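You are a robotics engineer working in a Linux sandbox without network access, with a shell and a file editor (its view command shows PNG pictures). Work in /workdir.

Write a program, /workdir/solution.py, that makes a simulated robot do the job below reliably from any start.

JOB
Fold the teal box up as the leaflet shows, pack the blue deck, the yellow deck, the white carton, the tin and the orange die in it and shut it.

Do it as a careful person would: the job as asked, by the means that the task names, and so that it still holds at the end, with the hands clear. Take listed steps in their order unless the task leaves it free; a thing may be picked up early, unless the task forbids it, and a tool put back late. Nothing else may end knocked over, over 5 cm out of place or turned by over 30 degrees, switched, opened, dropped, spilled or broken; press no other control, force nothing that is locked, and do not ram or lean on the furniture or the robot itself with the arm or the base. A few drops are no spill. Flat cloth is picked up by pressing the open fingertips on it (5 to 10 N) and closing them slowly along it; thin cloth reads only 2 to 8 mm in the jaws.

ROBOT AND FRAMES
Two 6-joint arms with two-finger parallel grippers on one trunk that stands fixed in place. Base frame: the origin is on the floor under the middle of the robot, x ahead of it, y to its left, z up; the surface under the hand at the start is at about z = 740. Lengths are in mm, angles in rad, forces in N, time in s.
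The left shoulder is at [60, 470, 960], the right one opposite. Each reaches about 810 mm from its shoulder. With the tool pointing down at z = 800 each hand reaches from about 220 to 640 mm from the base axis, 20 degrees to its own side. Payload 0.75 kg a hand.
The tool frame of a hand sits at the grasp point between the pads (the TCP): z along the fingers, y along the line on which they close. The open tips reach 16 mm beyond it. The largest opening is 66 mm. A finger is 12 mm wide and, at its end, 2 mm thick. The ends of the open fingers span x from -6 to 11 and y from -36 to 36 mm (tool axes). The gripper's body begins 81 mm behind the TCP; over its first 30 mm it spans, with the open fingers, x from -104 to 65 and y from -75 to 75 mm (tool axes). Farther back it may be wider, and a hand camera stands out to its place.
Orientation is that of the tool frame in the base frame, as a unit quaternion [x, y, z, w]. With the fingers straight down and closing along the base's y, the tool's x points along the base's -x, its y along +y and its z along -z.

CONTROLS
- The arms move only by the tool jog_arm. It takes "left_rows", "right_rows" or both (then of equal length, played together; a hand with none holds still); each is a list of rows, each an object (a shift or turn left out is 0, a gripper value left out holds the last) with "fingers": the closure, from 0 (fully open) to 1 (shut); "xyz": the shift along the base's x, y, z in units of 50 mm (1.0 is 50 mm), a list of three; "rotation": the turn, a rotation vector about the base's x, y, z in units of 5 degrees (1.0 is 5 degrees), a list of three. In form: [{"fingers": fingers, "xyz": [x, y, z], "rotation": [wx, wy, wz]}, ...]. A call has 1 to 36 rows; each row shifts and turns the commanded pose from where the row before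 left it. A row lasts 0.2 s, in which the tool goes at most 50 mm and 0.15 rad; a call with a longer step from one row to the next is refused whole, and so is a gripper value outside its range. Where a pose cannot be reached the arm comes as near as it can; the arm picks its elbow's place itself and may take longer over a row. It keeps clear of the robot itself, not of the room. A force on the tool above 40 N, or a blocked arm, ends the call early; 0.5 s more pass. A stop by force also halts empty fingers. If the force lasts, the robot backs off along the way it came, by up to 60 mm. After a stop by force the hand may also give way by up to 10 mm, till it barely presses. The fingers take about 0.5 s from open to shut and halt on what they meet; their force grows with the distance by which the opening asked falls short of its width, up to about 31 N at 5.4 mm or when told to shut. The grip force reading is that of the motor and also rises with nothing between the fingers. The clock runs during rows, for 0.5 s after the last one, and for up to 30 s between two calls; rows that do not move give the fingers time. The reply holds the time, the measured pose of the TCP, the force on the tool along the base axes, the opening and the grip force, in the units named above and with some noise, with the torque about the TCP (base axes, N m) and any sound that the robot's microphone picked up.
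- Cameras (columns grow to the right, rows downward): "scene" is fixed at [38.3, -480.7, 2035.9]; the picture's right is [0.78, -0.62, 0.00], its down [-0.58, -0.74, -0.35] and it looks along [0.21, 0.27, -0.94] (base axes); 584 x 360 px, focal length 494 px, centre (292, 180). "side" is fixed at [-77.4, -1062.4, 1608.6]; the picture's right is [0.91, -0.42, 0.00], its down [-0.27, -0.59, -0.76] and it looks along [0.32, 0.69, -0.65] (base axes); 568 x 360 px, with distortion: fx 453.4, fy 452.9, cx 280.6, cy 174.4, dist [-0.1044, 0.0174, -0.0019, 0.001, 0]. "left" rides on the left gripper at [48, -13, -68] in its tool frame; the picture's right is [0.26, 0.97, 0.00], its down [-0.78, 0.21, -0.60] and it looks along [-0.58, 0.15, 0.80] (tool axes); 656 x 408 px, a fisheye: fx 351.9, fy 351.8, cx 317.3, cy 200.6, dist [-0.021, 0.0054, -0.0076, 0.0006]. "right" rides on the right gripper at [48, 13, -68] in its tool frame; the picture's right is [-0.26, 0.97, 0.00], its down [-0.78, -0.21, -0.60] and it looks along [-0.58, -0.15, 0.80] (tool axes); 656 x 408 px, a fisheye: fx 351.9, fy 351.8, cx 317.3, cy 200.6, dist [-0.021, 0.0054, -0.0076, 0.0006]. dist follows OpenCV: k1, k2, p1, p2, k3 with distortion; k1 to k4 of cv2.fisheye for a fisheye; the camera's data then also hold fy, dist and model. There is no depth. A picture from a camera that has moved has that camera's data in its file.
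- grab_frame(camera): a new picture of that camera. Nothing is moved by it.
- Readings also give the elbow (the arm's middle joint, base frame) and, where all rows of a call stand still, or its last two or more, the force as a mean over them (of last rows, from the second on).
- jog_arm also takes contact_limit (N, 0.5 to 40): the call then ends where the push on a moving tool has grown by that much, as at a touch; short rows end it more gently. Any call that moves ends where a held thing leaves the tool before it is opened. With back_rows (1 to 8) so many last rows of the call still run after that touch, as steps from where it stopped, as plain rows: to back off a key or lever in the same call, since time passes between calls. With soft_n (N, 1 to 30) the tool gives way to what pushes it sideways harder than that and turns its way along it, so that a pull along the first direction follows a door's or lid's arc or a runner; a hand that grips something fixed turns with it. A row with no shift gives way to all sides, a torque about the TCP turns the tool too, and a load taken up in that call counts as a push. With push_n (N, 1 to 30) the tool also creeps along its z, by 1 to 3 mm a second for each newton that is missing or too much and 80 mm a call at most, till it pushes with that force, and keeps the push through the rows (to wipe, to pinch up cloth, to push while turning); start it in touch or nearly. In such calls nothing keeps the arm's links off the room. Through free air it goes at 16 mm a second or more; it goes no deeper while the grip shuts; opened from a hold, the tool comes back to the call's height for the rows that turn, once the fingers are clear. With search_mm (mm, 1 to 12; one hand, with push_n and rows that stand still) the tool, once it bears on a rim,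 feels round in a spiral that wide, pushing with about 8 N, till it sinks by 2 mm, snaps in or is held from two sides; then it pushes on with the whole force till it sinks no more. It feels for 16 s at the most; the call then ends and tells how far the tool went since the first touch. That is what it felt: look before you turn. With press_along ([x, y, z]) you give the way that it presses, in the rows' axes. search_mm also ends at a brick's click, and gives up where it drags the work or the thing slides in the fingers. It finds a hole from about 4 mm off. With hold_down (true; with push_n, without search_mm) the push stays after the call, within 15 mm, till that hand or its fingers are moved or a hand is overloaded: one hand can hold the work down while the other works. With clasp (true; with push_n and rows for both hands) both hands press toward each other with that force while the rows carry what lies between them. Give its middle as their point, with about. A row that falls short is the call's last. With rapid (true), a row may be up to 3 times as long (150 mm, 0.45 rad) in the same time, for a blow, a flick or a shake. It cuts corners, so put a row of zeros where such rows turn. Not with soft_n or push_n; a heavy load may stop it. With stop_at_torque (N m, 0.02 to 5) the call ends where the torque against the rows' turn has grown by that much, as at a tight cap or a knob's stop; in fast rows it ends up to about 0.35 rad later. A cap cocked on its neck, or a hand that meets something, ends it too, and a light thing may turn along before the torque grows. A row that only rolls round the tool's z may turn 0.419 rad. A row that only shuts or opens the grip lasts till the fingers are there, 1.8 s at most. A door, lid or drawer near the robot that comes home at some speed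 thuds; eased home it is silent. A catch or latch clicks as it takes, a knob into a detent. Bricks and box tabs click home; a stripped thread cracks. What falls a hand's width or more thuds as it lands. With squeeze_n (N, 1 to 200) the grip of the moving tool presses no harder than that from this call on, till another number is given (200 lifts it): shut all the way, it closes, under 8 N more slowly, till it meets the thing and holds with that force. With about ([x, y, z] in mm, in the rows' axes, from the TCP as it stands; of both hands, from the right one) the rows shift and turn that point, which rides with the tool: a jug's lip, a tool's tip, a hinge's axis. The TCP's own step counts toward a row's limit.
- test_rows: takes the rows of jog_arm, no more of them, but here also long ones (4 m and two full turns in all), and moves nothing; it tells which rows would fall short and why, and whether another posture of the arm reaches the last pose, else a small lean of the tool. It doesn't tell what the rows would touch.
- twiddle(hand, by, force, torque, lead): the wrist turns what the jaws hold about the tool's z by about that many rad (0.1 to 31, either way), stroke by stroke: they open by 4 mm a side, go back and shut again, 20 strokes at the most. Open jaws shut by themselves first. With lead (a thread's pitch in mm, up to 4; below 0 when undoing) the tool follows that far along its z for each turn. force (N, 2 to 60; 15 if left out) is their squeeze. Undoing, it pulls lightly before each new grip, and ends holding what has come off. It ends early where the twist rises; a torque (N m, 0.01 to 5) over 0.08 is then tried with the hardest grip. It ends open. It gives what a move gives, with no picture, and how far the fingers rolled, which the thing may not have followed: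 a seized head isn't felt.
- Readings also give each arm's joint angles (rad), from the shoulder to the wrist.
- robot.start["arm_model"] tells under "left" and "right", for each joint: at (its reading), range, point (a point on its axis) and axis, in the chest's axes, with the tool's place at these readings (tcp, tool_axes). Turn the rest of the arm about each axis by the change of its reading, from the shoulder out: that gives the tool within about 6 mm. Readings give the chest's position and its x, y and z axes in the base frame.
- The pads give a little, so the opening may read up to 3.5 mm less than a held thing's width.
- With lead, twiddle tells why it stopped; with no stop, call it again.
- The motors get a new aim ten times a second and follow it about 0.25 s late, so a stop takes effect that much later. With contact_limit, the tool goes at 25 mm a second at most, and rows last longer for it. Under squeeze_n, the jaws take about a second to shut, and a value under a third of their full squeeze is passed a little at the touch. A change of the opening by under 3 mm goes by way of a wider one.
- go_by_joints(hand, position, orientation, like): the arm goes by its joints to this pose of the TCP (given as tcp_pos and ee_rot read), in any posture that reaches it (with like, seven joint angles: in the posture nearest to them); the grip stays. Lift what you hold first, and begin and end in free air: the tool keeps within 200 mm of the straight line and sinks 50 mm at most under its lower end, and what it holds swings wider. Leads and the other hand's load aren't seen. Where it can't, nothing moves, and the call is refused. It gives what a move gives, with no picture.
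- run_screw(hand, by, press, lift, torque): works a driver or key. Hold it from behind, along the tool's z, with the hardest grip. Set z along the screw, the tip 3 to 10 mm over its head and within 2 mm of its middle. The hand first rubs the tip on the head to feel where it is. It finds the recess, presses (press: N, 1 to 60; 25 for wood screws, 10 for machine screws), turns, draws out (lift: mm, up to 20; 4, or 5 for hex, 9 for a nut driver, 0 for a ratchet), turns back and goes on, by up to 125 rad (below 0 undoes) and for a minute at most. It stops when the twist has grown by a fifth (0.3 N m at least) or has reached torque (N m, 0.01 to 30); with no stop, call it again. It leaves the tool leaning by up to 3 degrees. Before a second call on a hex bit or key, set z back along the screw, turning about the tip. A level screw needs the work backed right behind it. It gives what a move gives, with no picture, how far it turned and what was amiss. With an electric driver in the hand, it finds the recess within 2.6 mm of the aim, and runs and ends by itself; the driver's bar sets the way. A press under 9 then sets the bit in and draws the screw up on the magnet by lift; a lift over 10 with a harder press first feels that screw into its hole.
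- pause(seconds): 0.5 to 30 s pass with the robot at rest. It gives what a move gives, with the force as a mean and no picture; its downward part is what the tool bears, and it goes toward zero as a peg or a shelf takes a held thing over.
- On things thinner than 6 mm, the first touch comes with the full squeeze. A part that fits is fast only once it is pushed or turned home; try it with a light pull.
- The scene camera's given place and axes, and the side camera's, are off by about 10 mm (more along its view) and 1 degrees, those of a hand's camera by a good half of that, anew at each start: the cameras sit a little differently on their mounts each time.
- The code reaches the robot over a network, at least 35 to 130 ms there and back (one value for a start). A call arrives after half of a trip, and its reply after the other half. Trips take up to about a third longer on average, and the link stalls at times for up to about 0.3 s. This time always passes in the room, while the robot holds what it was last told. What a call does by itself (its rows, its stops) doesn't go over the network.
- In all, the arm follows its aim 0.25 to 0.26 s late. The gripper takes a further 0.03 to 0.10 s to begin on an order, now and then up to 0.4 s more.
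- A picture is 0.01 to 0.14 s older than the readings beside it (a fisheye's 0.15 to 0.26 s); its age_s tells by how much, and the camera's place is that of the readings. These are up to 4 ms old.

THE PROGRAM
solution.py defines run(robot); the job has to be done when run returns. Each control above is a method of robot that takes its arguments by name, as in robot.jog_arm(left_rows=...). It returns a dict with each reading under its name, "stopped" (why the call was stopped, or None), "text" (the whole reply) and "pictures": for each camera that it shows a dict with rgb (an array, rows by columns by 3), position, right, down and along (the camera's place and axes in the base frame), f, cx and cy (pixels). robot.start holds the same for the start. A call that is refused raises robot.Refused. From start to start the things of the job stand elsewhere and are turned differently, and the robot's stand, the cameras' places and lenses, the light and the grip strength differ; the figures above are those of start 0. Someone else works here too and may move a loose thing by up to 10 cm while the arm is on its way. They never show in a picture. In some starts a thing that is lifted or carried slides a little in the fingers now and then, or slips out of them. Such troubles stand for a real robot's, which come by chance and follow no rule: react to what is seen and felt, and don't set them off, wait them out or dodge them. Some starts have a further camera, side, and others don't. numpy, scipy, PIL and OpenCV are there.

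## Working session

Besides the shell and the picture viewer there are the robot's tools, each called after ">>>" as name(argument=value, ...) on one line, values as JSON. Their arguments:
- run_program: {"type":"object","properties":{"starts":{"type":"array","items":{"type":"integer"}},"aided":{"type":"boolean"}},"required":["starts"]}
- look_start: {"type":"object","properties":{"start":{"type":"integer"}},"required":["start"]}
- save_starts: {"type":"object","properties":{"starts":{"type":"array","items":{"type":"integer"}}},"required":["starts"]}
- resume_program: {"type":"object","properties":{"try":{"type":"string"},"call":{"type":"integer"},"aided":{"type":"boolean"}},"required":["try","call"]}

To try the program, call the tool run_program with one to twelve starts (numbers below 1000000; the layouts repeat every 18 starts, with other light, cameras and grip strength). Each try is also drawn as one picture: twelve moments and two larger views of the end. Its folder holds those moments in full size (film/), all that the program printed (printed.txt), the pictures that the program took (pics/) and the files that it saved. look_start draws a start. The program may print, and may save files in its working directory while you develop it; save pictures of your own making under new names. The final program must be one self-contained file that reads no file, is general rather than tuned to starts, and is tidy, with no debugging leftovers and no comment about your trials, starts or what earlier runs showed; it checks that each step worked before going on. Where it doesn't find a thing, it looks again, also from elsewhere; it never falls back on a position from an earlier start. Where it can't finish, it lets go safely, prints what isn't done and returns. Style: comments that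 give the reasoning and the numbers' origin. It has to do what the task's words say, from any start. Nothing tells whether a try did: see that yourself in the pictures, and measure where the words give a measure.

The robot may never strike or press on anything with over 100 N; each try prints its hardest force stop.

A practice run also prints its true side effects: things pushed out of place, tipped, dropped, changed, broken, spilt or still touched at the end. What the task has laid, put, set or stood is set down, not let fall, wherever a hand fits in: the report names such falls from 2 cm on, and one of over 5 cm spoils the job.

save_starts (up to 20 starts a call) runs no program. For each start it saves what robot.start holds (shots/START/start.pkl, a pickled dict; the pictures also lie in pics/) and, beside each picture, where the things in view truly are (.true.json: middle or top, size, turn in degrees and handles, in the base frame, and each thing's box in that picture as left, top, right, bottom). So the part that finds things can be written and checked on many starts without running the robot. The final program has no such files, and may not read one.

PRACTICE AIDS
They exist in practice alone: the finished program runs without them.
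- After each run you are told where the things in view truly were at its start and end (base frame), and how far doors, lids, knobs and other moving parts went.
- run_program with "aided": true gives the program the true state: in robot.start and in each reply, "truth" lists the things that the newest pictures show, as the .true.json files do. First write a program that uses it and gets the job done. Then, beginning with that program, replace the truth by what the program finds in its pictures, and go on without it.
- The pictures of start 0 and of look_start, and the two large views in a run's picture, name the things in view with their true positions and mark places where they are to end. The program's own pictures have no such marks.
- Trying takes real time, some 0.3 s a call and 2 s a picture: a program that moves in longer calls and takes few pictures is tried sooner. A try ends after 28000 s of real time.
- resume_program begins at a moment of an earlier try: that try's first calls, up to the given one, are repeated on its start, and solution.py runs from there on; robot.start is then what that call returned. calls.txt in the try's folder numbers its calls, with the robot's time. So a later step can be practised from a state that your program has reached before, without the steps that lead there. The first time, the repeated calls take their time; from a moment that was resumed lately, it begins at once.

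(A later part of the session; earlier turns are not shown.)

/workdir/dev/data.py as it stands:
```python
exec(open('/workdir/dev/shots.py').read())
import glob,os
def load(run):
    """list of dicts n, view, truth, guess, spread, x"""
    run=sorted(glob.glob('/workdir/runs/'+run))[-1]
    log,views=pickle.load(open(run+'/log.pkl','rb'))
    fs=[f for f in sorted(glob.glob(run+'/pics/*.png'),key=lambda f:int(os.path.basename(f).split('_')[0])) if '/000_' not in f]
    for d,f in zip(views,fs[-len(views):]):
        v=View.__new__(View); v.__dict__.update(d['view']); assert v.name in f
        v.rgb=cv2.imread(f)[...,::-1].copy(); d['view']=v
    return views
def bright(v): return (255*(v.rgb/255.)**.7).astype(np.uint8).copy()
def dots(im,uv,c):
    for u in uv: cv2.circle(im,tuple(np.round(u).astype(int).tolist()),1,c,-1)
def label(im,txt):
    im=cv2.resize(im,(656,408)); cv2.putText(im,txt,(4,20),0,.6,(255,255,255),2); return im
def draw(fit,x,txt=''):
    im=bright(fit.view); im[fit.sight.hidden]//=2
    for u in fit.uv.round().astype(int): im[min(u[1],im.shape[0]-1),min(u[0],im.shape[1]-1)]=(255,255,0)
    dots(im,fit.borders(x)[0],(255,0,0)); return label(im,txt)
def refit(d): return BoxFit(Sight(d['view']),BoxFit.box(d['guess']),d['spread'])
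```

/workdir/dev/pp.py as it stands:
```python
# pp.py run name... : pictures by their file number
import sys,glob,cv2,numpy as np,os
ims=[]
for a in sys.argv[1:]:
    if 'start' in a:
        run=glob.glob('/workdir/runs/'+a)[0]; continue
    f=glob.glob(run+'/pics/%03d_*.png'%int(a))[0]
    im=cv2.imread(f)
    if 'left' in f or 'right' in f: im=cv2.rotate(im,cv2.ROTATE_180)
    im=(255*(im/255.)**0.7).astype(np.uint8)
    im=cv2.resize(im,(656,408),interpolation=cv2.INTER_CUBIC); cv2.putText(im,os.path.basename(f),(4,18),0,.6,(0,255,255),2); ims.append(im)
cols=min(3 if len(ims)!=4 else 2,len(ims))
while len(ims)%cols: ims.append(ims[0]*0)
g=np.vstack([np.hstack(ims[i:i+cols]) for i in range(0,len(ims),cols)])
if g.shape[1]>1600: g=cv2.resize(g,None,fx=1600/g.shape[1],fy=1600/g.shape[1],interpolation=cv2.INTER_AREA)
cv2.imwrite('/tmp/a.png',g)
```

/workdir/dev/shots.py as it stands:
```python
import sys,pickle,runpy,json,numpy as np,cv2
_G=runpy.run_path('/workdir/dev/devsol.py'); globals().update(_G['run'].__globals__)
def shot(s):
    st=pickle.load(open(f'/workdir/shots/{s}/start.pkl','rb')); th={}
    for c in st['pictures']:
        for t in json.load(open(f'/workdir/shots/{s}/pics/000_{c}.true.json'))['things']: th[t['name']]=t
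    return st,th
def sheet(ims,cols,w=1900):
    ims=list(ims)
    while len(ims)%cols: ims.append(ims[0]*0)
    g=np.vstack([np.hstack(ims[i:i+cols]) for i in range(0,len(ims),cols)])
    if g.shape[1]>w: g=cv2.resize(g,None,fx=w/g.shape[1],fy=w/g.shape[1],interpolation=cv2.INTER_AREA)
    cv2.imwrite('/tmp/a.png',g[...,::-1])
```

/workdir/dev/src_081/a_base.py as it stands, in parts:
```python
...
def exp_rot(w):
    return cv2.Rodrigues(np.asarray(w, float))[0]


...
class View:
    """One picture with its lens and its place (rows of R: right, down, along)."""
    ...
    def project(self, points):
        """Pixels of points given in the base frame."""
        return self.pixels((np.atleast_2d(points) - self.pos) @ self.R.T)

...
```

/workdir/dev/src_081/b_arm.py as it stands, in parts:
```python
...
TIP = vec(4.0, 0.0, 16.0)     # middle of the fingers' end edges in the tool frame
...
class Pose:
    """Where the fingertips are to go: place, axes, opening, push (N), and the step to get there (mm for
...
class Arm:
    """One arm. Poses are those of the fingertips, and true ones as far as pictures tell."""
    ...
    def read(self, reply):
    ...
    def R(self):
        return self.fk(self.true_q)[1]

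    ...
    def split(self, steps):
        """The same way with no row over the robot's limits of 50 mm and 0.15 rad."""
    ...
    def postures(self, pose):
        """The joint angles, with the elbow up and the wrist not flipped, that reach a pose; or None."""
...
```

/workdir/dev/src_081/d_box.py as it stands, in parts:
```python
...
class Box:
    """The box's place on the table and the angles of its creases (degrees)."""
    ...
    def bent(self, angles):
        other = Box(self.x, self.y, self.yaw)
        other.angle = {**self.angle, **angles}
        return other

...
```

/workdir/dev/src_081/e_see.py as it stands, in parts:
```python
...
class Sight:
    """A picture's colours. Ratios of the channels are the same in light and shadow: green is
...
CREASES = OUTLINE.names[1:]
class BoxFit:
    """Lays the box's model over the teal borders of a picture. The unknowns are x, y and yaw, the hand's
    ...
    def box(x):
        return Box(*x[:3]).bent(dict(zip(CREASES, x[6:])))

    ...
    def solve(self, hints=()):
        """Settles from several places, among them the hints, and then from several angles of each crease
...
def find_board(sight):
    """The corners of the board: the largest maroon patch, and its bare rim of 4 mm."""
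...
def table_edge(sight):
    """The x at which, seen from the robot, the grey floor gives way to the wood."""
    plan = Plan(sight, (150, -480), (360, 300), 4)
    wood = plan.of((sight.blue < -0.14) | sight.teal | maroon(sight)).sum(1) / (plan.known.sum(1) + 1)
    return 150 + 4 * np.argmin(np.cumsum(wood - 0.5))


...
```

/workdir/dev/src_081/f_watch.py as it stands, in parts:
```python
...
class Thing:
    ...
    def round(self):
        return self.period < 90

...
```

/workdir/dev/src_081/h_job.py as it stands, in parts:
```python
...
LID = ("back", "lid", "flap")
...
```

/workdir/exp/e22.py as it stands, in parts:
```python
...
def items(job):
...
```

View /tmp/b.png

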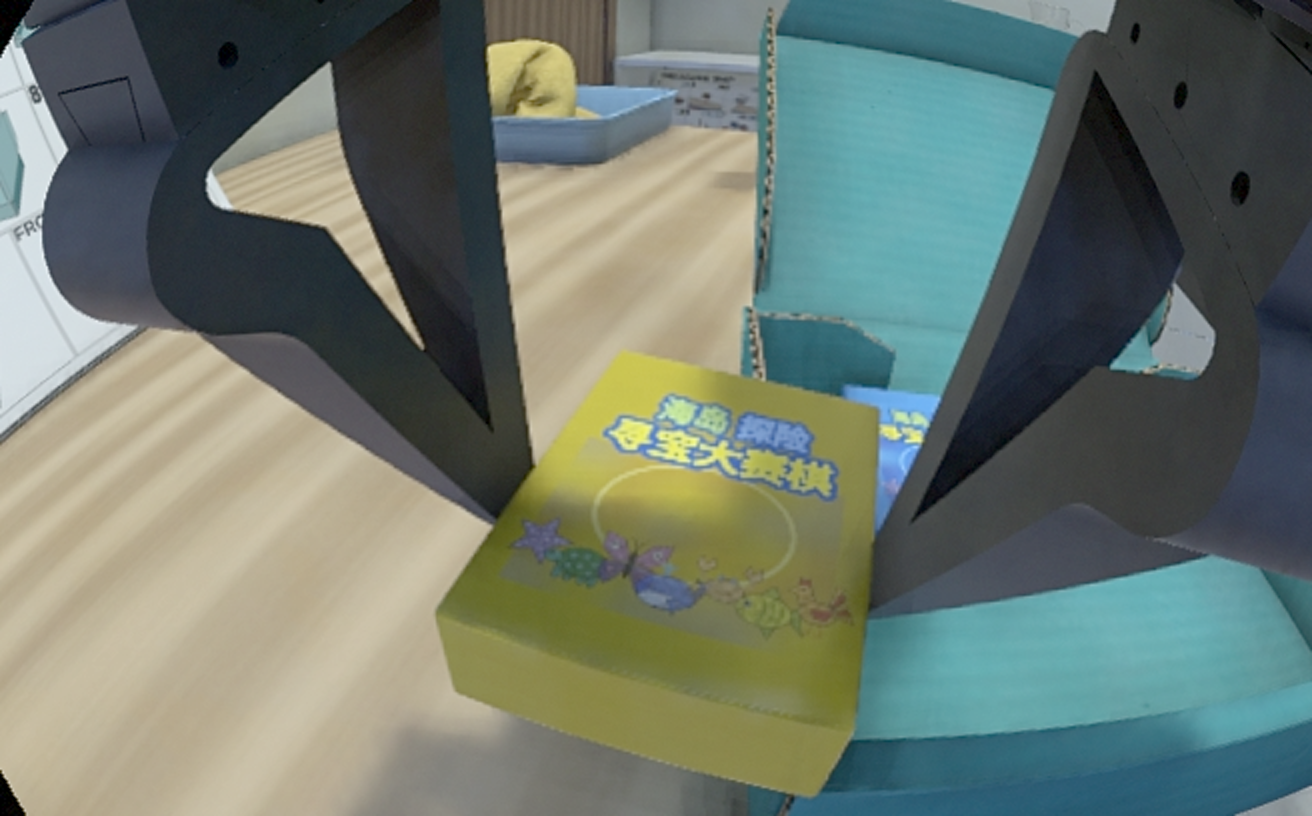

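```bash
cd /workdir; ls shots | head -30 | tr '\n' ' '; cat > /tmp/x.py <<'E'
exec(open('/workdir/dev/data.py').read())
np.set_printoptions(suppress=True,precision=2,linewidth=200)
st,th=shot(10); arm=Arm('left',st); v=View('left',st['pictures']['left'])
at=arm.read_R.T@(v.pos-arm.read_tcp)-TIP; ax=v.R@arm.read_R
def view(n):
    d=json.load(open(f'/workdir/runs/081_start6130/pics/{n}_left.json')); d['rgb']=cv2.imread(f'/workdir/runs/081_start6130/pics/{n}_left.png')[...,::-1].copy(); return View('left',d)
ang={'side1':90,'side-1':90,'front':89,'top':82,'inner':97,'front ear1':90,'front ear-1':90,'back ear1':85,'back ear-1':85,'back':48,'lid':24,'flap':56,'wing1':93,'wing-1':93}
ims=[]
for n,o,pl in ((350,66,(350,-75,0)),(353,66,None),(360,52,(350,-75,0)),(363,66,(350,-75,0)),(365,66,None),(373,52,(294,-122,20)),(376,66,None),(379,66,(294,-122,20))):
    w=view(n); R=w.R.T@ax; p=w.pos-R@at; w.tips,w.tool,w.opening=p,R,o
    print(n,p,'z',np.degrees(R[:2,2]),'y',np.degrees(R[:,1]),np.degrees(arm.postures(Pose(p,R))))
    if pl:
        f=BoxFit(Sight(w),Box(*pl).bent(ang),np.r_[25,25,8,10,3,3,[20 if c in LID else 2 for c in CREASES]]).solve()
        print('   fit',f.x[:6],f.share,[round(f.box(f.x).angle[k]) for k in LID]); ims.append(draw(f,f.x,str(n)))
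sheet(ims,3)
E
python3 /tmp/x.py
```

```text
0 1 10 11 12 13 14 15 16 17 2 3 4 5 6 7 8 9 350 [317.48  -0.43 984.78] z [-1.22 -5.29] y [50.87 26.13 -3.51] [59.84 36.76 46.49  3.71 92.82 -2.58]
   fit [343.01 -67.31  -1.86  -9.41  -2.74   2.19] 0.9438160202743815 [34, 8, 53]
353 [589.58 214.58 813.7 ] z [23.99 -0.21] y [-5.39 56.98 -2.71] [ 29.85  41.26  75.44 -17.55  42.8   46.57]
360 [392.49 -80.26 811.97] z [ -1.33 -27.86] y [57.28 -0.19 -1.41] [ 53.06  53.03  54.48  23.29  51.7  -48.01]
   fit [351.54 -70.56   0.03  -1.89  -2.7    1.96] 0.8319700613330981 [39, 1, 50]
363 [389.64 -89.69 835.56] z [ -2.12 -27.1 ] y [57.25 -0.29 -2.26] [ 53.79  54.01  47.63  21.36  58.03 -44.12]
   fit [349.77 -68.03  -0.72  -1.43  -2.32   2.34] 0.9363312414804854 [33, 9, 48]
365 [589.71 120.64 815.28] z [17.68 -3.7 ] y [ 1.62 57.17 -3.37] [35.69 55.48 45.97 -8.28 61.94 37.39]
373 [386.95 -51.72 815.14] z [  2.69 -21.8 ] y [57.15  3.88  1.31] [ 54.44  47.89  61.77  13.57  51.14 -38.73]
   fit [ 287.99 -136.87   14.83    4.07   -1.17    0.78] 0.45467538381806244 [39, 2, 59]
376 [492.79  68.2  827.92] z [ 20.54 -12.68] y [  7.35  55.8  -10.71] [44.6  38.86 77.03 -8.36 40.09 44.45]
379 [266.28 -24.93 981.05] z [-4.68 -7.15] y [51.45 24.14 -7.3 ] [64.43 35.86 49.06  7.33 90.65  0.17]
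   fit [ 287.98 -129.7    18.91   -4.53   -1.02    3.06] 0.8601661962105954 [38, 9, 57]
```

View /tmp/a.png

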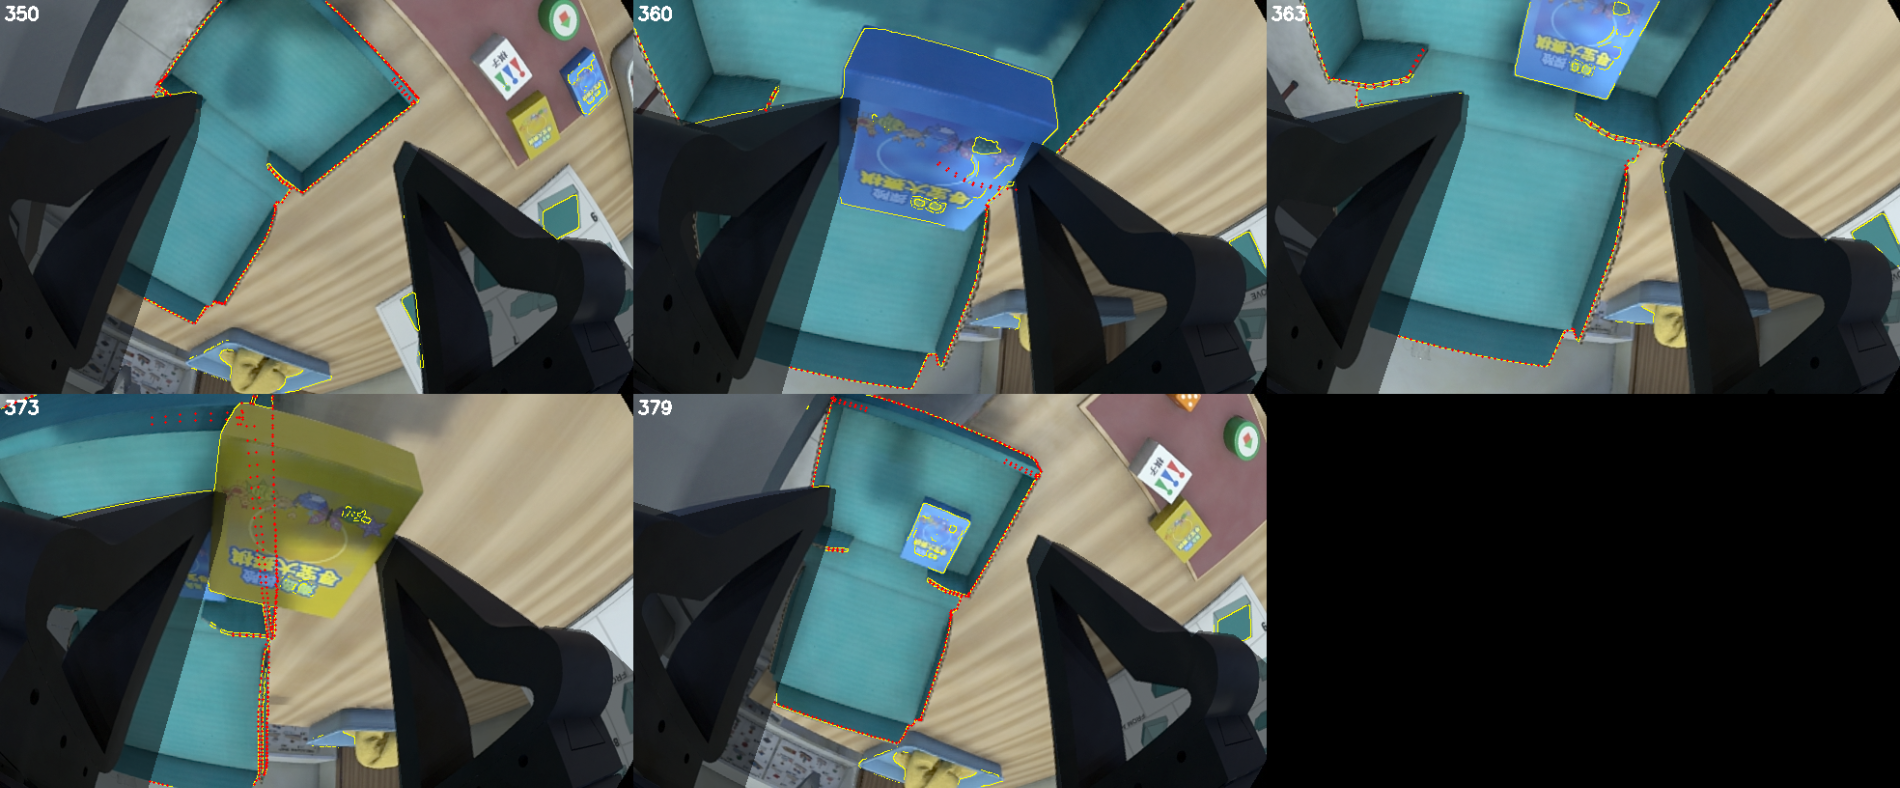

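```bash
cd /workdir; cat >> /tmp/x.py <<'E'
print('----')
def pnp(n,px):
    w=view(n); R=w.R.T@ax; p=w.pos-R@at
    uv=np.array([655.5,407.5])-np.array(px,float)
    loc=np.array([(26.5,-36.5,19),(-26.5,-36.5,19),(-26.5,36.5,19),(26.5,36.5,19),(26.5,36.5,0),(-26.5,36.5,0)])
    f=least_squares(lambda x:(w.project(loc@exp_rot(x[3:]).T+x[:3])-uv).ravel(),np.r_[p,0,0,0])
    print(n,'tips',p,'foot',f.x[:3],f.x[:3]-p,np.degrees(f.x[3:]),np.abs(f.fun).max())
    print((loc*[1,1,0])[:4]@exp_rot(f.x[3:]).T+f.x[:3])
pnp(373,np.array([(622,351),(880,408),(856,730),(437,611),(455,690),(818,797)])/2)
pnp(360,np.array([(254,138),(360,160),(356,275),(177,226),(185,262),(341,310)])*656*3/1600)
for n,o,pl in ((360,52,(350,-75,0)),(363,66,(350,-75,0)),(373,52,(290,-130,17))):
    w=view(n); R=w.R.T@ax; p=w.pos-R@at; w.tips,w.tool,w.opening=p,R,o
    s=Sight(w)
    if n==373: s.hidden|=cv2.fillPoly(np.zeros(s.hidden.shape,np.uint8),[(np.array([655,407])-np.array([(612,341),(890,398),(866,735),(825,805),(445,700),(427,611)])//2).astype(np.int32)],1)>0
    f=BoxFit(s,Box(*pl).bent({**ang,'back':35,'lid':8,'flap':52}),np.r_[25,25,8,40,10,10,[5 if c in LID else 3 for c in CREASES]]).solve()
    print(n,'fit',f.x[:6],f.doubt[:6],f.share); ims.append(draw(f,f.x,str(n)))
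sheet(ims[-3:],3)
E
python3 /tmp/x.py | sed -n '/----/,$p'
```

```text
----
373 tips [386.95 -51.72 815.14] foot [385.57 -66.72 791.31] [ -1.38 -15.   -23.83] [-1.96 -1.79  2.64] 1.031068607560286
[[ 413.69 -101.93  793.39]
 [ 360.77 -104.4   791.78]
 [ 357.45  -31.52  789.23]
 [ 410.37  -29.05  790.85]]
360 tips [392.49 -80.26 811.97] foot [388.81 -98.2  795.26] [ -3.69 -17.93 -16.71] [-4.15  1.31 -1.76] 4.890878648923916
[[ 414.2  -135.42  797.34]
 [ 361.24 -133.75  798.49]
 [ 363.41  -60.97  793.18]
 [ 416.38  -62.64  792.03]]
360 fit [351.78 -70.25  -0.09  -1.85  -2.82   1.97] [1.23 1.65 0.35 1.28 0.48 0.41] 0.8211055033255091
363 fit [349.77 -67.82  -0.78  -1.44  -2.45   2.42] [1.3  1.57 0.35 1.23 0.6  0.33] 0.9367138139229658
373 fit [ 288.88 -135.68   14.41   15.79    3.11    2.08] [ 0.83  4.32  0.51 11.77  3.94  1.47] 0.7953889005222079
```

View /tmp/a.png

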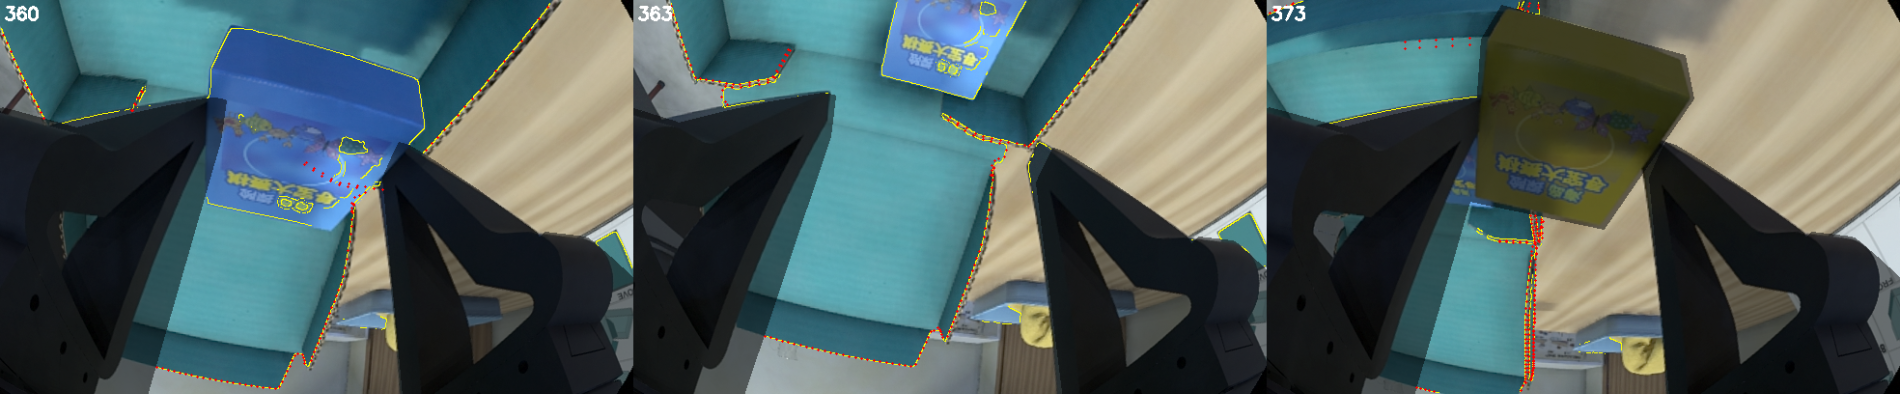

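```bash
cd /workdir; ls runs/081_start6208/pics | grep png | head -40 | tr '\n' ' '; grep -n "def table_edge" -A22 src/e_see.py; sed -n 1,215p src/g_fold.py
```

```text
000_left.png 000_right.png 000_scene.png 000_side.png 004_scene.png 007_left.png 010_left.png 012_left.png 015_left.png 019_right.png 022_right.png 024_right.png 027_right.png 029_right.png 032_scene.png 033_scene.png 036_right.png 044_right.png 047_right.png 068_right.png 079_right.png 089_right.png 100_right.png 103_right.png 118_right.png 136_right.png 151_right.png 169_right.png 185_right.png 203_right.png 214_right.png 228_right.png 239_right.png 256_right.png 273_right.png 285_right.png 303_right.png 316_right.png 321_right.png 323_right.png 371:def table_edge(sight):
372-    """The x at which, seen from the robot, the grey floor gives way to the wood."""
373-    plan = Plan(sight, (150, -480), (360, 300), 4)
374-    wood = plan.of((sight.blue < -0.14) | sight.teal | maroon(sight)).sum(1) / (plan.known.sum(1) + 1)
375-    return 150 + 4 * np.argmin(np.cumsum(wood - 0.5))
376-
377-
378-def search_thing(sight, thing, foot, reach, table_edge):
379-    """Where within reach of a foot point a thing's shape fits its colour best, with bare board,
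380-    table or card round it. Gives x, y and yaw, and the share of the best score that could be."""
381-    owns, bare = thing.colour(sight.green, sight.blue), maroon(sight) | wooden(sight) | sight.teal
382-    yaws = [thing.yaw] if thing.round else np.arange(0, thing.period, 10)
383-    # The shape as seen depends on the place, so the search is done over, more and more finely.
384-    for reach, cell, turns in ((reach, 2.0, (-8, -4, 0, 4, 8)), (15, 1.0, (-2, -1, 0, 1, 2)), (4, 0.8, ())):
385-        plan = Plan(sight, foot[:2] - reach - 120, foot[:2] + reach + 120, cell, foot[2] + thing.size[2])
386-        evidence = -plan.of(bare)
387-        # Filling each patch covers the print on it. Larger patches are the tubs or the leaflet.
388-        on_table = plan.places[..., 0] > table_edge + 20
389-        for patch in (patch for own in owns for patch in outlines(opened(plan.of(own) * on_table, 1))):
390-            if cell * max(cv2.minAreaRect(patch)[1]) < np.linalg.norm(thing.size) + 25:
391-                cv2.fillConvexPoly(evidence, cv2.convexHull(patch), 1.0)
392-        around = np.where(plan.of(np.any(owns, axis=0)), evidence, -plan.of(bare))
393-        place, share = plan.search(evidence, around, foot[:2], 70, lambda yaw: [thing.corners(foot, yaw)],


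# ---------------------------------------------------------------- folding

class Section:
    """An upright plane across a crease at (x, y) of the box: u runs outward from it, z up from the table.
    The hand closes within the plane, with its camera to the given side, and may lean out of it."""

    def __init__(self, box, x, y, outward, camera, lean=0.0):
        self.origin, self.out, self.lean = box.at(x, y), box.R @ unit([*outward, 0]), lean
        self.side = np.sign(np.cross(self.out, -EZ) @ box.R @ [*camera, 0])

    def at(self, u, z):
        return self.origin + u * self.out + z * EZ

    def local(self, p):
        return vec((p - self.origin) @ self.out, p[2] - TABLE)

    def pose(self, u, z, tilt, opening, finger=0, ask=None, push=0, step=5.0, inward=0):
        """The outer fingertip (finger = 1), the inner one (-1) or their middle (0) at (u, z). A positive
        tilt leans the hand inward, which raises the outer finger. To squeeze, ask for less than the
        opening. The push is downward, inward is one against u."""
        across = cosd(tilt) * self.out + sind(tilt) * EZ
        R = tool(sind(tilt) * self.out - cosd(tilt) * EZ, self.side * across)
        p = self.at(u, z) - finger * across * opening / 2 - R[:, 2] * TIP_HALF * abs(sind(self.lean))
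        return Pose(p, R @ turn(EY, -self.lean),
                    opening if ask is None else ask, -push * EZ - inward * self.out, step)

    def holding(self, angle, r, opening=0.0, lift=0.0, step=5.0):
        """The fingers along a panel that stands at this angle, their tips r from the crease."""
        return self.pose(r * cosd(angle), CARD / 2 + r * sind(angle) + lift, angle - 90, opening, step=step)

    def tip(self, arm, finger):
        """Where a fingertip of that arm is, as (u, z)."""
        return self.local(arm.p + finger * self.side * arm.R[:, 1] * arm.opening / 2)


class Slipped(Failed):
    """A stroke was cut short, or the card has left the fingers."""


class Lever:
    """One hand raising a side wall of the loose blank: the inner fingertip pins the floor a little inside
    the crease, and the outer finger works on the wall's cut edge. All forces stay between the two fingers.

    The edge is only 2.5 mm high and holds by friction alone, which needs a squeeze of about 7 N along the
    panel. The pin has to press down about three times as hard, or it slides."""

    def __init__(self, rig, hand, cut, width):
        self.rig, self.hand, self.arm, self.cut, self.width = rig, hand, rig.arms[hand], cut, width
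        self.pin = None       # the inner fingertip's u
        self.behind = None    # how far inside the crease it stands on the card
        self.last = None      # the last pose; the next stroke starts there, as the soft arm lags under load
        self.level = -2.0     # the tilt with one fingertip on the card and one on the table

    def pose(self, tilt, span, squeeze=0.0, push=15, step=1.5, inward=0):
        # Tilted, the finger stands on the far corner of its 2 mm end.
        return self.cut.pose(self.pin - 2 * (1 - cosd(tilt)), CARD + 2 * sind(max(tilt, 0)), tilt, span, -1,
                             ask=span - squeeze, push=push, step=step, inward=inward)

    def move(self, poses, rest=0, **options):
        if self.rig.move(self.hand, poses, begin=self.last, rest=rest, **options):
            raise Slipped("a stroke on a side wall was stopped")
        self.last = poses[-1]

    def span(self, tilt, angle):
        """The opening at which the outer finger meets the edge of a panel at this angle."""
        return self.behind * cosd(tilt) + self.width * cosd(angle - tilt)

    def seat(self):
        """Sets the outer fingertip on the table beside a flat panel. Closing at a slight tilt
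        brings the inner one down on the blank, which it draws up to the outer one."""
        cut, arm, edge = self.cut, self.arm, self.width + 8
        down = [cut.pose(edge + 1, z, -4.5, OPEN, 1, step=s) for z, s in ((60, 30), (6, 12))]
        self.rig.travel(self.hand, down, within=1.5)
        self.move([cut.pose(edge + 1, 0, -4.5, OPEN, 1, push=18, step=2)], squeeze_n=4.5)
        # The true tilt is known to a degree only, so it is raised bit by bit till the fingers halt on the
        # edge, short of the 16 mm by which they are told to close.
        for self.level in np.arange(-3, -0.5, 0.35):
            both = cut.pose(edge, 0, self.level, OPEN, 1, push=18, step=0.5)
            shut = cut.pose(edge, 0, self.level, OPEN - 11, 1, ask=OPEN - 16, push=18, step=0.8)
            self.move([cut.pose(edge, 0, -4.5, arm.opening, 1, push=18),
                       cut.pose(edge, 0, -4.5, OPEN, 1, push=18, step=2), both, both, shut], rest=2)
            dbg('.%.0f/%.0f' % (OPEN - arm.opening, arm.grip))
            if arm.opening > OPEN - 13.3 or 'MOCK' in globals():
                self.pin = edge - arm.opening - 5
                return
        raise Slipped("the fingers find no hold on the flat blank")

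    def lift(self):
        """The first stroke, in one gentle move, as the finger has only the card's thickness to hold on to.
        Tells whether the edge is still squeezed."""
        wide, poses = self.arm.opening, []
        for tilt in (*np.arange(self.level, 5.5), 8, 12, 16):
            poses.append(self.pose(tilt, wide, 8, push=20, step=1))
            self.pin -= 0.5
        self.move(poses, squeeze_n=8)
        self.behind, self.level = self.arm.opening - self.width + 1, self.level + 0.3
        dbg('b%.0f/%.0f' % (self.behind, self.arm.grip))
        return self.arm.grip > 1.5 and self.arm.opening > wide - 6

    def wrench(self, push):
        """A firmer first stroke, for an edge that slips off in the gentle one: the hand presses
        harder, and draws the outer finger against the edge while it rocks."""
        self.seat()
        wide, poses = self.arm.opening, []
        self.pin += 5
        for k, tilt in enumerate((self.level, -1, 1, 4, 8, 12, 16, 20)):
            span = (wide - WALL) * cosd(tilt) + WALL * cosd(0.3 * tilt + 3)
            self.pin -= 2.5 if k > 1 else 0.5
            poses.append(self.pose(tilt, span, np.interp(k, (0, 2, 7), (2.5, 5, 15)), np.interp(k, (0, 2), (22, push)),
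                                   99, np.interp(k, (0, 2), (3, 10))))
        self.move(poses, squeeze_n=16)
        self.move([self.pose(20, self.arm.opening, push=9, step=3)])
        self.release(20)

    def meet(self, rest):
        """Takes a raised edge: the outer finger shoves the blank along by a little, which
        makes the distance from the edge to the pin exact."""
        cut = self.cut
        reach = self.width * cosd(rest) + CARD / 2 * sind(rest)
        self.behind = min(25.0, OPEN - 2 - reach)
        wide, z = reach + self.behind, np.interp(rest, (6, 15), (1.5, 3))
        self.pin = -self.behind - 1
        down = [cut.pose(reach + 7, h, -3, wide, 1, step=s) for h, s in ((75, 30), (z + 2, 12))]
        self.rig.travel(self.hand, down, within=2)
        self.move([cut.pose(reach - 1, z, -3, wide, 1, step=2), self.pose(-1, wide),
                   self.pose(-1, wide, 7, push=21)], rest=2, squeeze_n=5)
        dbg('meet%.0f'%(self.arm.opening - wide))
        self.behind += self.arm.opening - wide

    def rock(self, rest, tilts, squeeze):
        """Rocks the hand over with the panel's edge squeezed: the edge sticks to the finger.
        Returns the panel's angle, or None where the edge got away."""
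        depth = self.width * sind(rest - self.level) - self.behind * sind(self.level)
        poses = []
        for t in tilts:
            angle = t + np.degrees(np.arcsin(min((self.behind * sind(t) + depth) / self.width, 0.85)))
            # The command creeps inward, which keeps the outer finger drawn against the edge.
            self.pin -= 1.5 if t == 2 else 0.3
            poses.append(self.pose(t, self.span(t, angle), 7, push=21 + t / 8, step=2))
        self.move(poses, squeeze_n=squeeze)
        dbg('r%.0f:%.0f/%.0f'%(angle,self.arm.opening - self.span(t, angle),self.arm.grip))
        return angle if self.arm.grip > 1.5 else None

    def bite(self, tilt, rest):
        """Lets the panel spring back, and takes its edge again, farther up the finger."""
        level = self.level + rest / 8
        self.move([self.pose(tilt, self.arm.opening, 3, push=9, step=3), self.pose(tilt, OPEN, push=9, step=2),
                   self.pose(level, OPEN, step=4), self.pose(level, OPEN),
                   self.pose(level, self.span(level, rest), 7, push=21)], rest=2, squeeze_n=5)
        self.behind += self.arm.opening - self.span(level, rest)

    def release(self, tilt):
        """Opens slowly, so that the panel springs back without throwing the blank aside."""
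        spans = np.linspace(self.arm.opening, 60, 5)[1:]
        self.move([self.pose(tilt, span) for span in spans] + [self.pose(5, OPEN, step=5)])

    def prise(self, rest):
        """Gives a panel that lies (nearly) flat a lasting bend. Each stroke leaves its edge higher, so the
        next one takes it farther up the finger and bends it more."""
        tilt = None
        if rest < 10:
            self.seat()
            tilt, rest = 16, 7
            if not self.lift():
                return self.release(tilt)
        else:
            self.meet(rest)
        for _ in range(3):
            if tilt:
                self.bite(tilt, rest)
            tilt = 24
            angle = self.rock(rest, (2, *range(8, tilt + 1, 4)), 7)
            rest = max(rest, 0.56 * (angle - 12)) if angle else rest
            if rest > 24 or self.behind < 6:
                break
        self.release(tilt)

    def turn_over(self, rest):
        """Takes a panel that stands at 20 degrees or more past the upright."""
        self.meet(rest)
        self.rock(rest, (2, 8, 12, 16), 7)
        # Tilted, the push on the pin closes the fingers by itself, so the motor has to ease off.
        self.rock(rest, range(18, 39, 4), 3.5)
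        spans = np.linspace(self.arm.opening, 0.75 * self.behind * cosd(38), 10)[1:]
        self.move([self.pose(38, s, 1, push=22) for s in spans], rest=2, squeeze_n=8)
        self.release(38)


def let_go(rig, hand, up=50.0, opening=OPEN):
    """Takes the push off, opens slowly and goes up."""
    arm = rig.arms[hand]
    p, R = arm.p, arm.R
    rig.move(hand, [Pose(p + 2 * EZ, R, step=4), Pose(p + 4 * EZ, R, opening, step=0.7), Pose(p + up * EZ, R, step=15)])


def back_off(rig, hand):
    """Takes a hand out of whatever it is in: back along its fingers, then up."""
    arm = rig.arms[hand]
    p, R = arm.p, arm.R
    with suppress(Failed):
        rig.move(hand, [Pose(p + 2 * EZ, R, min(arm.opening + 10, OPEN), step=1)], rest=2, squeeze_n=200)
        rig.move(hand, [Pose(p - 60 * R[:, 2], R, step=10)])
    top, R, _ = arm.fk(arm.raised(arm.true_q, TABLE + 130))
    with suppress(Failed):
        rig.move(hand, [Pose(top, R, OPEN, step=15)])


class OutOfReach(Failed):
    """Found in planning, before the hand has moved."""


def first(arm, ways):
    """The choice of the first of these (choice, poses) that the arm can follow: with room to spare in its
```

```bash
cd /workdir; python3 dev/pp.py 081_start6208 33 89 100 103 118 136 169 256 321; cat > /tmp/y.py <<'E'
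exec(open('/workdir/dev/data.py').read())
import re
for run in sorted(glob.glob('/workdir/runs/081*')+glob.glob('/workdir/runs/077*')):
    fs=sorted(glob.glob(run+'/pics/0[0-4]*_scene.png'))
    if len(fs)<4: continue
    f=fs[3]
    d=json.load(open(f[:-3]+'json')); d['rgb']=cv2.imread(f)[...,::-1].copy(); s=Sight(View('scene',d))
    print(run[14:],int(run.split('start')[1])%18,table_edge(s),find_board(s)[:,1].min().round())
E
python3 /tmp/y.py; grep -h -o "edge [0-9]*" runs/07[6-9]*/trace.txt runs/080*/trace.txt | tr '\n' ' '
```

```text
081_start6012 0 206 11.0
081_start6032 2 170 -2.0
081_start6052 4 286 176.0
081_start6071 5 230 -98.0
081_start6091 7 186 52.0
081_start6111 9 174 52.0
081_start6130 10 282 72.0
081_start6149 11 198 58.0
081_start6169 13 194 60.0
081_start6188 14 202 165.0
081_start6208 16 298 -2.0
081_start6227 17 162 78.0
edge 186 edge 198 edge 186 edge 234 edge 234 edge 186 edge 186 edge 286 edge 286 edge 278 edge 238 edge 186 edge 178 edge 194 edge 186 edge 186 edge 190 edge 286 edge 246 edge 234 edge 234 edge 282 edge 194 edge 186 edge 234 edge 238 edge 234 edge 230 edge 182 edge 198 edge 178 edge 182 edge 182 edge 282 edge 190 edge 282 edge 230 edge 226 edge 230 edge 234 edge 234 edge 234 edge 286 edge 190 
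```

View /tmp/a.png

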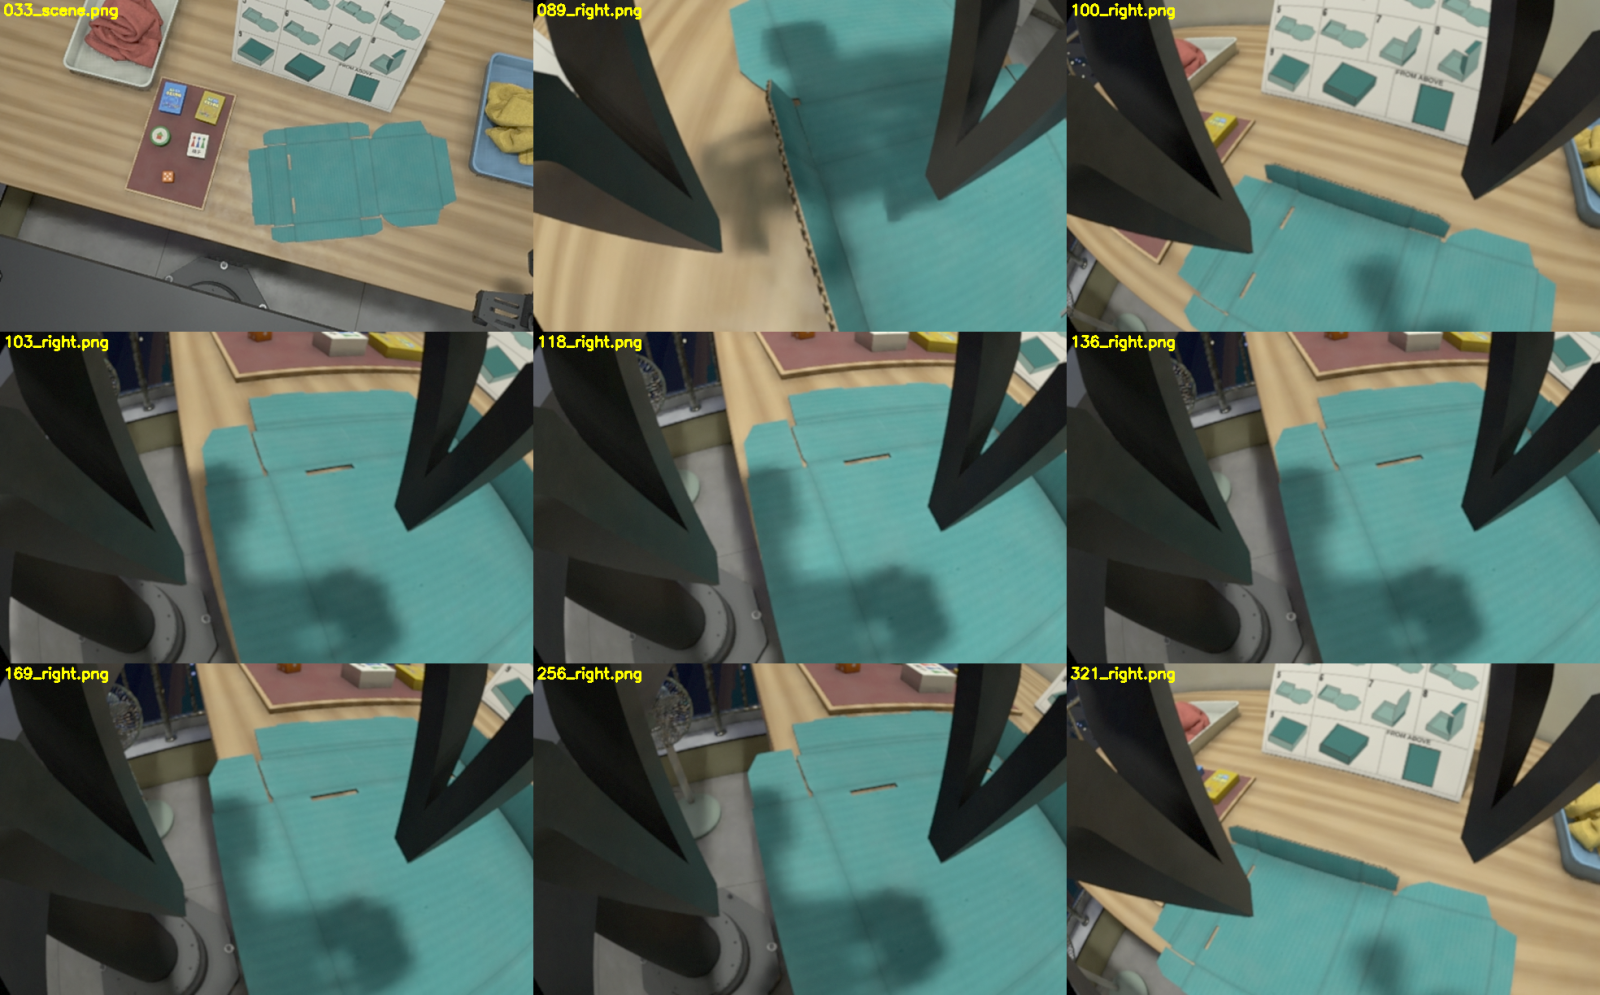

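```bash
cd /workdir; python3 -c "
import cv2,numpy as np,glob
fs=sorted(glob.glob('runs/081_start6188/film/*'))[:9]
ims=[cv2.putText(cv2.imread(f),f[-10:],(4,20),0,.7,(0,255,255),2) for f in fs]
g=np.vstack([np.hstack(ims[i:i+3]) for i in (0,3,6)]);cv2.imwrite('/tmp/b.png',cv2.resize(g,None,fx=1600/g.shape[1],fy=1600/g.shape[1],interpolation=cv2.INTER_AREA))"; ls runs/081_start6188/pics | grep png | head -36 | tr '\n' ' '; sed -n 215,271p src/g_fold.py
```

```text
000_left.png 000_right.png 000_scene.png 000_side.png 004_scene.png 006_left.png 009_left.png 011_left.png 014_left.png 018_right.png 021_right.png 023_right.png 026_right.png 028_right.png 031_scene.png 032_scene.png 035_right.png 047_right.png 050_right.png 066_right.png 085_right.png 096_right.png 107_right.png 110_right.png 122_right.png 133_right.png 146_right.png 155_right.png 168_right.png 180_right.png 191_right.png 202_right.png 212_right.png 219_left.png 230_left.png 233_left.png     """The choice of the first of these (choice, poses) that the arm can follow: with room to spare in its
    joints, if there is such a one."""
    ways = list(ways)
    for margin in (0.08, 0.02):
        for choice, poses in ways:
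            if arm.reaches(poses, margin):
                return choice
    raise OutOfReach(f"the {arm.name} hand can't reach its work")


class Grip:
    """A hand's pinch on a standing wall, by which it carries the box or holds it down. It keeps to the box
    as its own hand has seen it. The fingertips are so high (tips) over the table."""

    def __init__(self, rig, hand, box, x, y, camera, lean, tips=14):
        self.rig, self.hand, self.box = rig, hand, box
        self.x, self.y, self.camera, self.lean, self.tips, self.wall = x, y, camera, lean, tips, 89.0

    def cut(self, box=None):
        if abs(self.x) == SIDE_X:
            return Section(box or self.box, self.x, self.y, (self.x, 0), (0, self.camera), self.lean)
        return Section(box or self.box, self.x, self.y, (0, self.y), (self.camera, 0), self.lean)

    def pose(self, up=0.0, opening=0.0, push=0.0, step=8.0, box=None):
        return self.cut(box).pose(13 * cosd(self.wall), self.tips + up, self.wall - 90, opening, push=push, step=step)

    @property
    def holds(self):
        """Empty jaws shut to 0; on the card they read about 2 mm."""
        return self.rig.arms[self.hand].opening > 0.7 or 'MOCK' in globals()

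    def check(self):
        if not self.holds:
            raise Slipped("the box has slipped out of the fingers")

    def hold(self, up=0.0, push=0.0, step=8.0):
        """Lifts the box by so much, or presses it down."""
        self.check()
        self.rig.move(self.hand, [self.pose(up, push=push, step=step)])
        self.check()

    def renew(self):
        """Lets the box drop flat, should it have tilted in the fingers, and holds it down again."""
        self.check()
        again = [self.pose()] + [self.pose(0, 18)] * 3 + [self.pose()] * 4
        self.rig.move(self.hand, again + [self.pose(push=10), self.pose(push=20)])
        self.check()

    def take(self):
        self.rig.travel(self.hand, [self.pose(60, 46, step=30), self.pose(0, 46, step=12)], within=2.5)
        self.rig.move(self.hand, [self.pose()], rest=3, squeeze_n=200)

    def carry(self, *place):
        """Takes the box to a place, just clear of the table."""
        start, self.box = self.box, self.box.moved(*place)
        way = [self.pose(4, box=start.toward(self.box, s)) for s in (0, 0.33, 0.67, 1)]
        self.rig.move(self.hand, way + [self.pose()])
```

View /tmp/b.png

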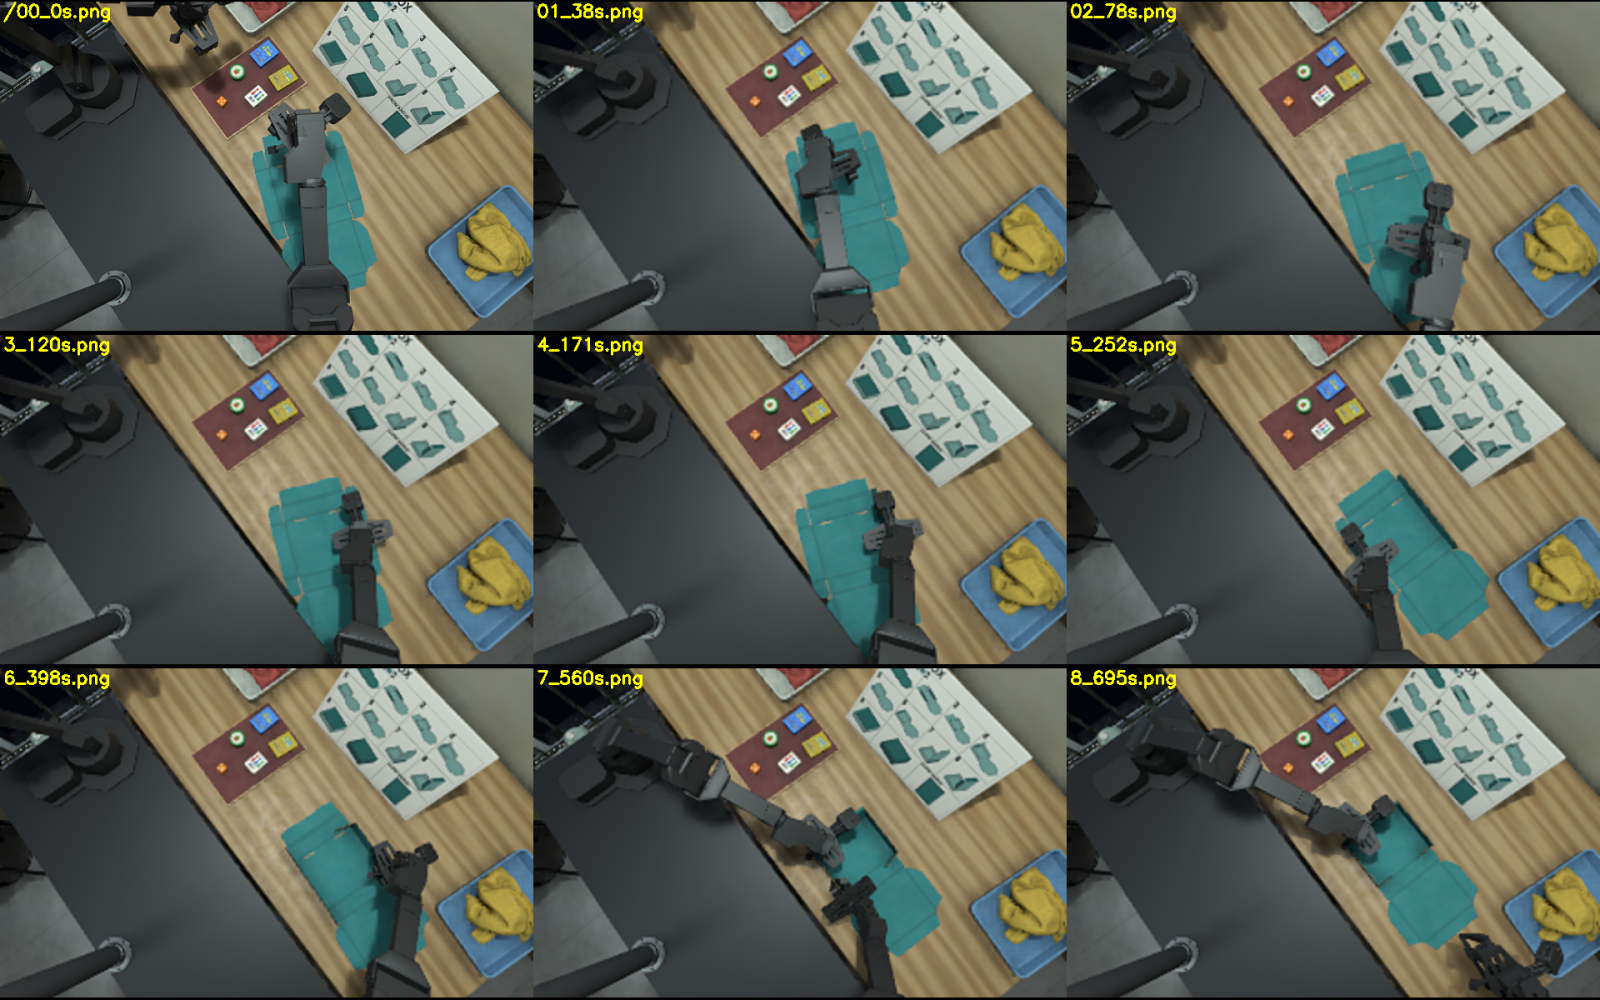

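```bash
cd /workdir; sed -n 300,356p src/h_job.py; python3 dev/pp.py 081_start6188 107 133 146 155 168 180 191 202 212; python3 - <<'E'
exec(open('/workdir/dev/shots.py').read())
for s in range(18):
    st,th=shot(s)
    for n,t in th.items():
        if 'tub' in n or 'tray' in n or 'bin' in n: print(s,n,{k:v for k,v in t.items() if k in('middle','top','size','turn','turn_deg')},end=' ')
    print()
E
```

```text
        self.side_wall(-1, (382, self.blank_y, 0))

    def survey_ear(self, s, end, moved):
        """The picture reaches less far toward the arm than away from it, so the aim is drawn that way."""
        self.survey("right", (s * 45 - 15, end * 40 - 10, 20), moved)

    def roll_ear(self, s, end, latched):
        """Pinches an ear from above and swings it round its crease. The loose box follows part of
        the way; once the front wall is latched and held, an ear can be bent farther."""
        rig, box, name = self.rig, self.box, ear_name(s, end)
        most, r, low = (160, 38, 20) if latched else (140, 32, 17)

        def pose(side, angle, up=low, opening=0.0, step=5.0):
            # An ear past the square stands on the floor, and so holds its wall at about 82 degrees.
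            wall = 89 if latched else np.interp(angle, (30, 90), (89, 82))
            return box.bent({name: angle, f"side{s}": wall}).holding(
                name, s * (SIDE_X + up), end * (EAR_Y + r), (-s, 0), side, opening, step)
        now = box.angle[name]
        angles = np.linspace(now, most, 7)
        side = first(self.right, ((k, [pose(k, a) for a in angles]) for k in (1, -1)))
        self.go("right", [pose(side, now, 70, 40), pose(side, now, low, 40, 12)], within=2)
        rig.move("right", [pose(side, now)], rest=3, squeeze_n=200)
        rig.move("right", [pose(side, a, step=5 if a < 115 else 0.8) for a in angles], rest=15)
        self.note("right")
        # The ear is led back to where it stays by itself, or it would kick the box as the jaws open.
        free = 0.58 * most
        rig.move("right", [pose(side, 110), pose(side, free), *[pose(side, free, opening=30)] * 2,
                           pose(side, free, 70, 30, 15)])
        self.expect({name: (max(now, 55), 20)})
        self.survey_ear(s, end, (4, 2) if latched else (20, 8))

    def ear(self, s, end, least, latched=False):
        name = ear_name(s, end)
        for _ in range(4):
            if self.box.angle[name] < least:
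                # The gripper's body swings out some 100 mm beyond the crease. It is to stay over the
                # near part of the table, where the blank lay and nothing else stands.
                if not latched and self.box.at(s * SIDE_X, end * EAR_Y)[0] > 495:
                    self.square(378)
                try:
                    self.roll_ear(s, end, latched)
                except OutOfReach:
                    if latched:
                        raise
                    self.square(395 - 12 * s)
        if self.box.angle[name] < least - 12:
            raise Failed("an ear would not stay folded")

    def ears(self):
        """From about 60 degrees on, the rising front wall pushes an ear home instead of jamming on it."""
        self.ear(1, 1, 62)
        ears = [(1, -1), (-1, -1), (-1, 1)]
        while ears:
            # The loose box turns along with an ear, so the next one is to turn it back.
            ears.sort(key=lambda ear: ear[0] * ear[1] * self.box.yaw)
            self.ear(*ears.pop(0), 62)










9 white wash tub {'size': [222.0, 300.0, 45.0]} 
```

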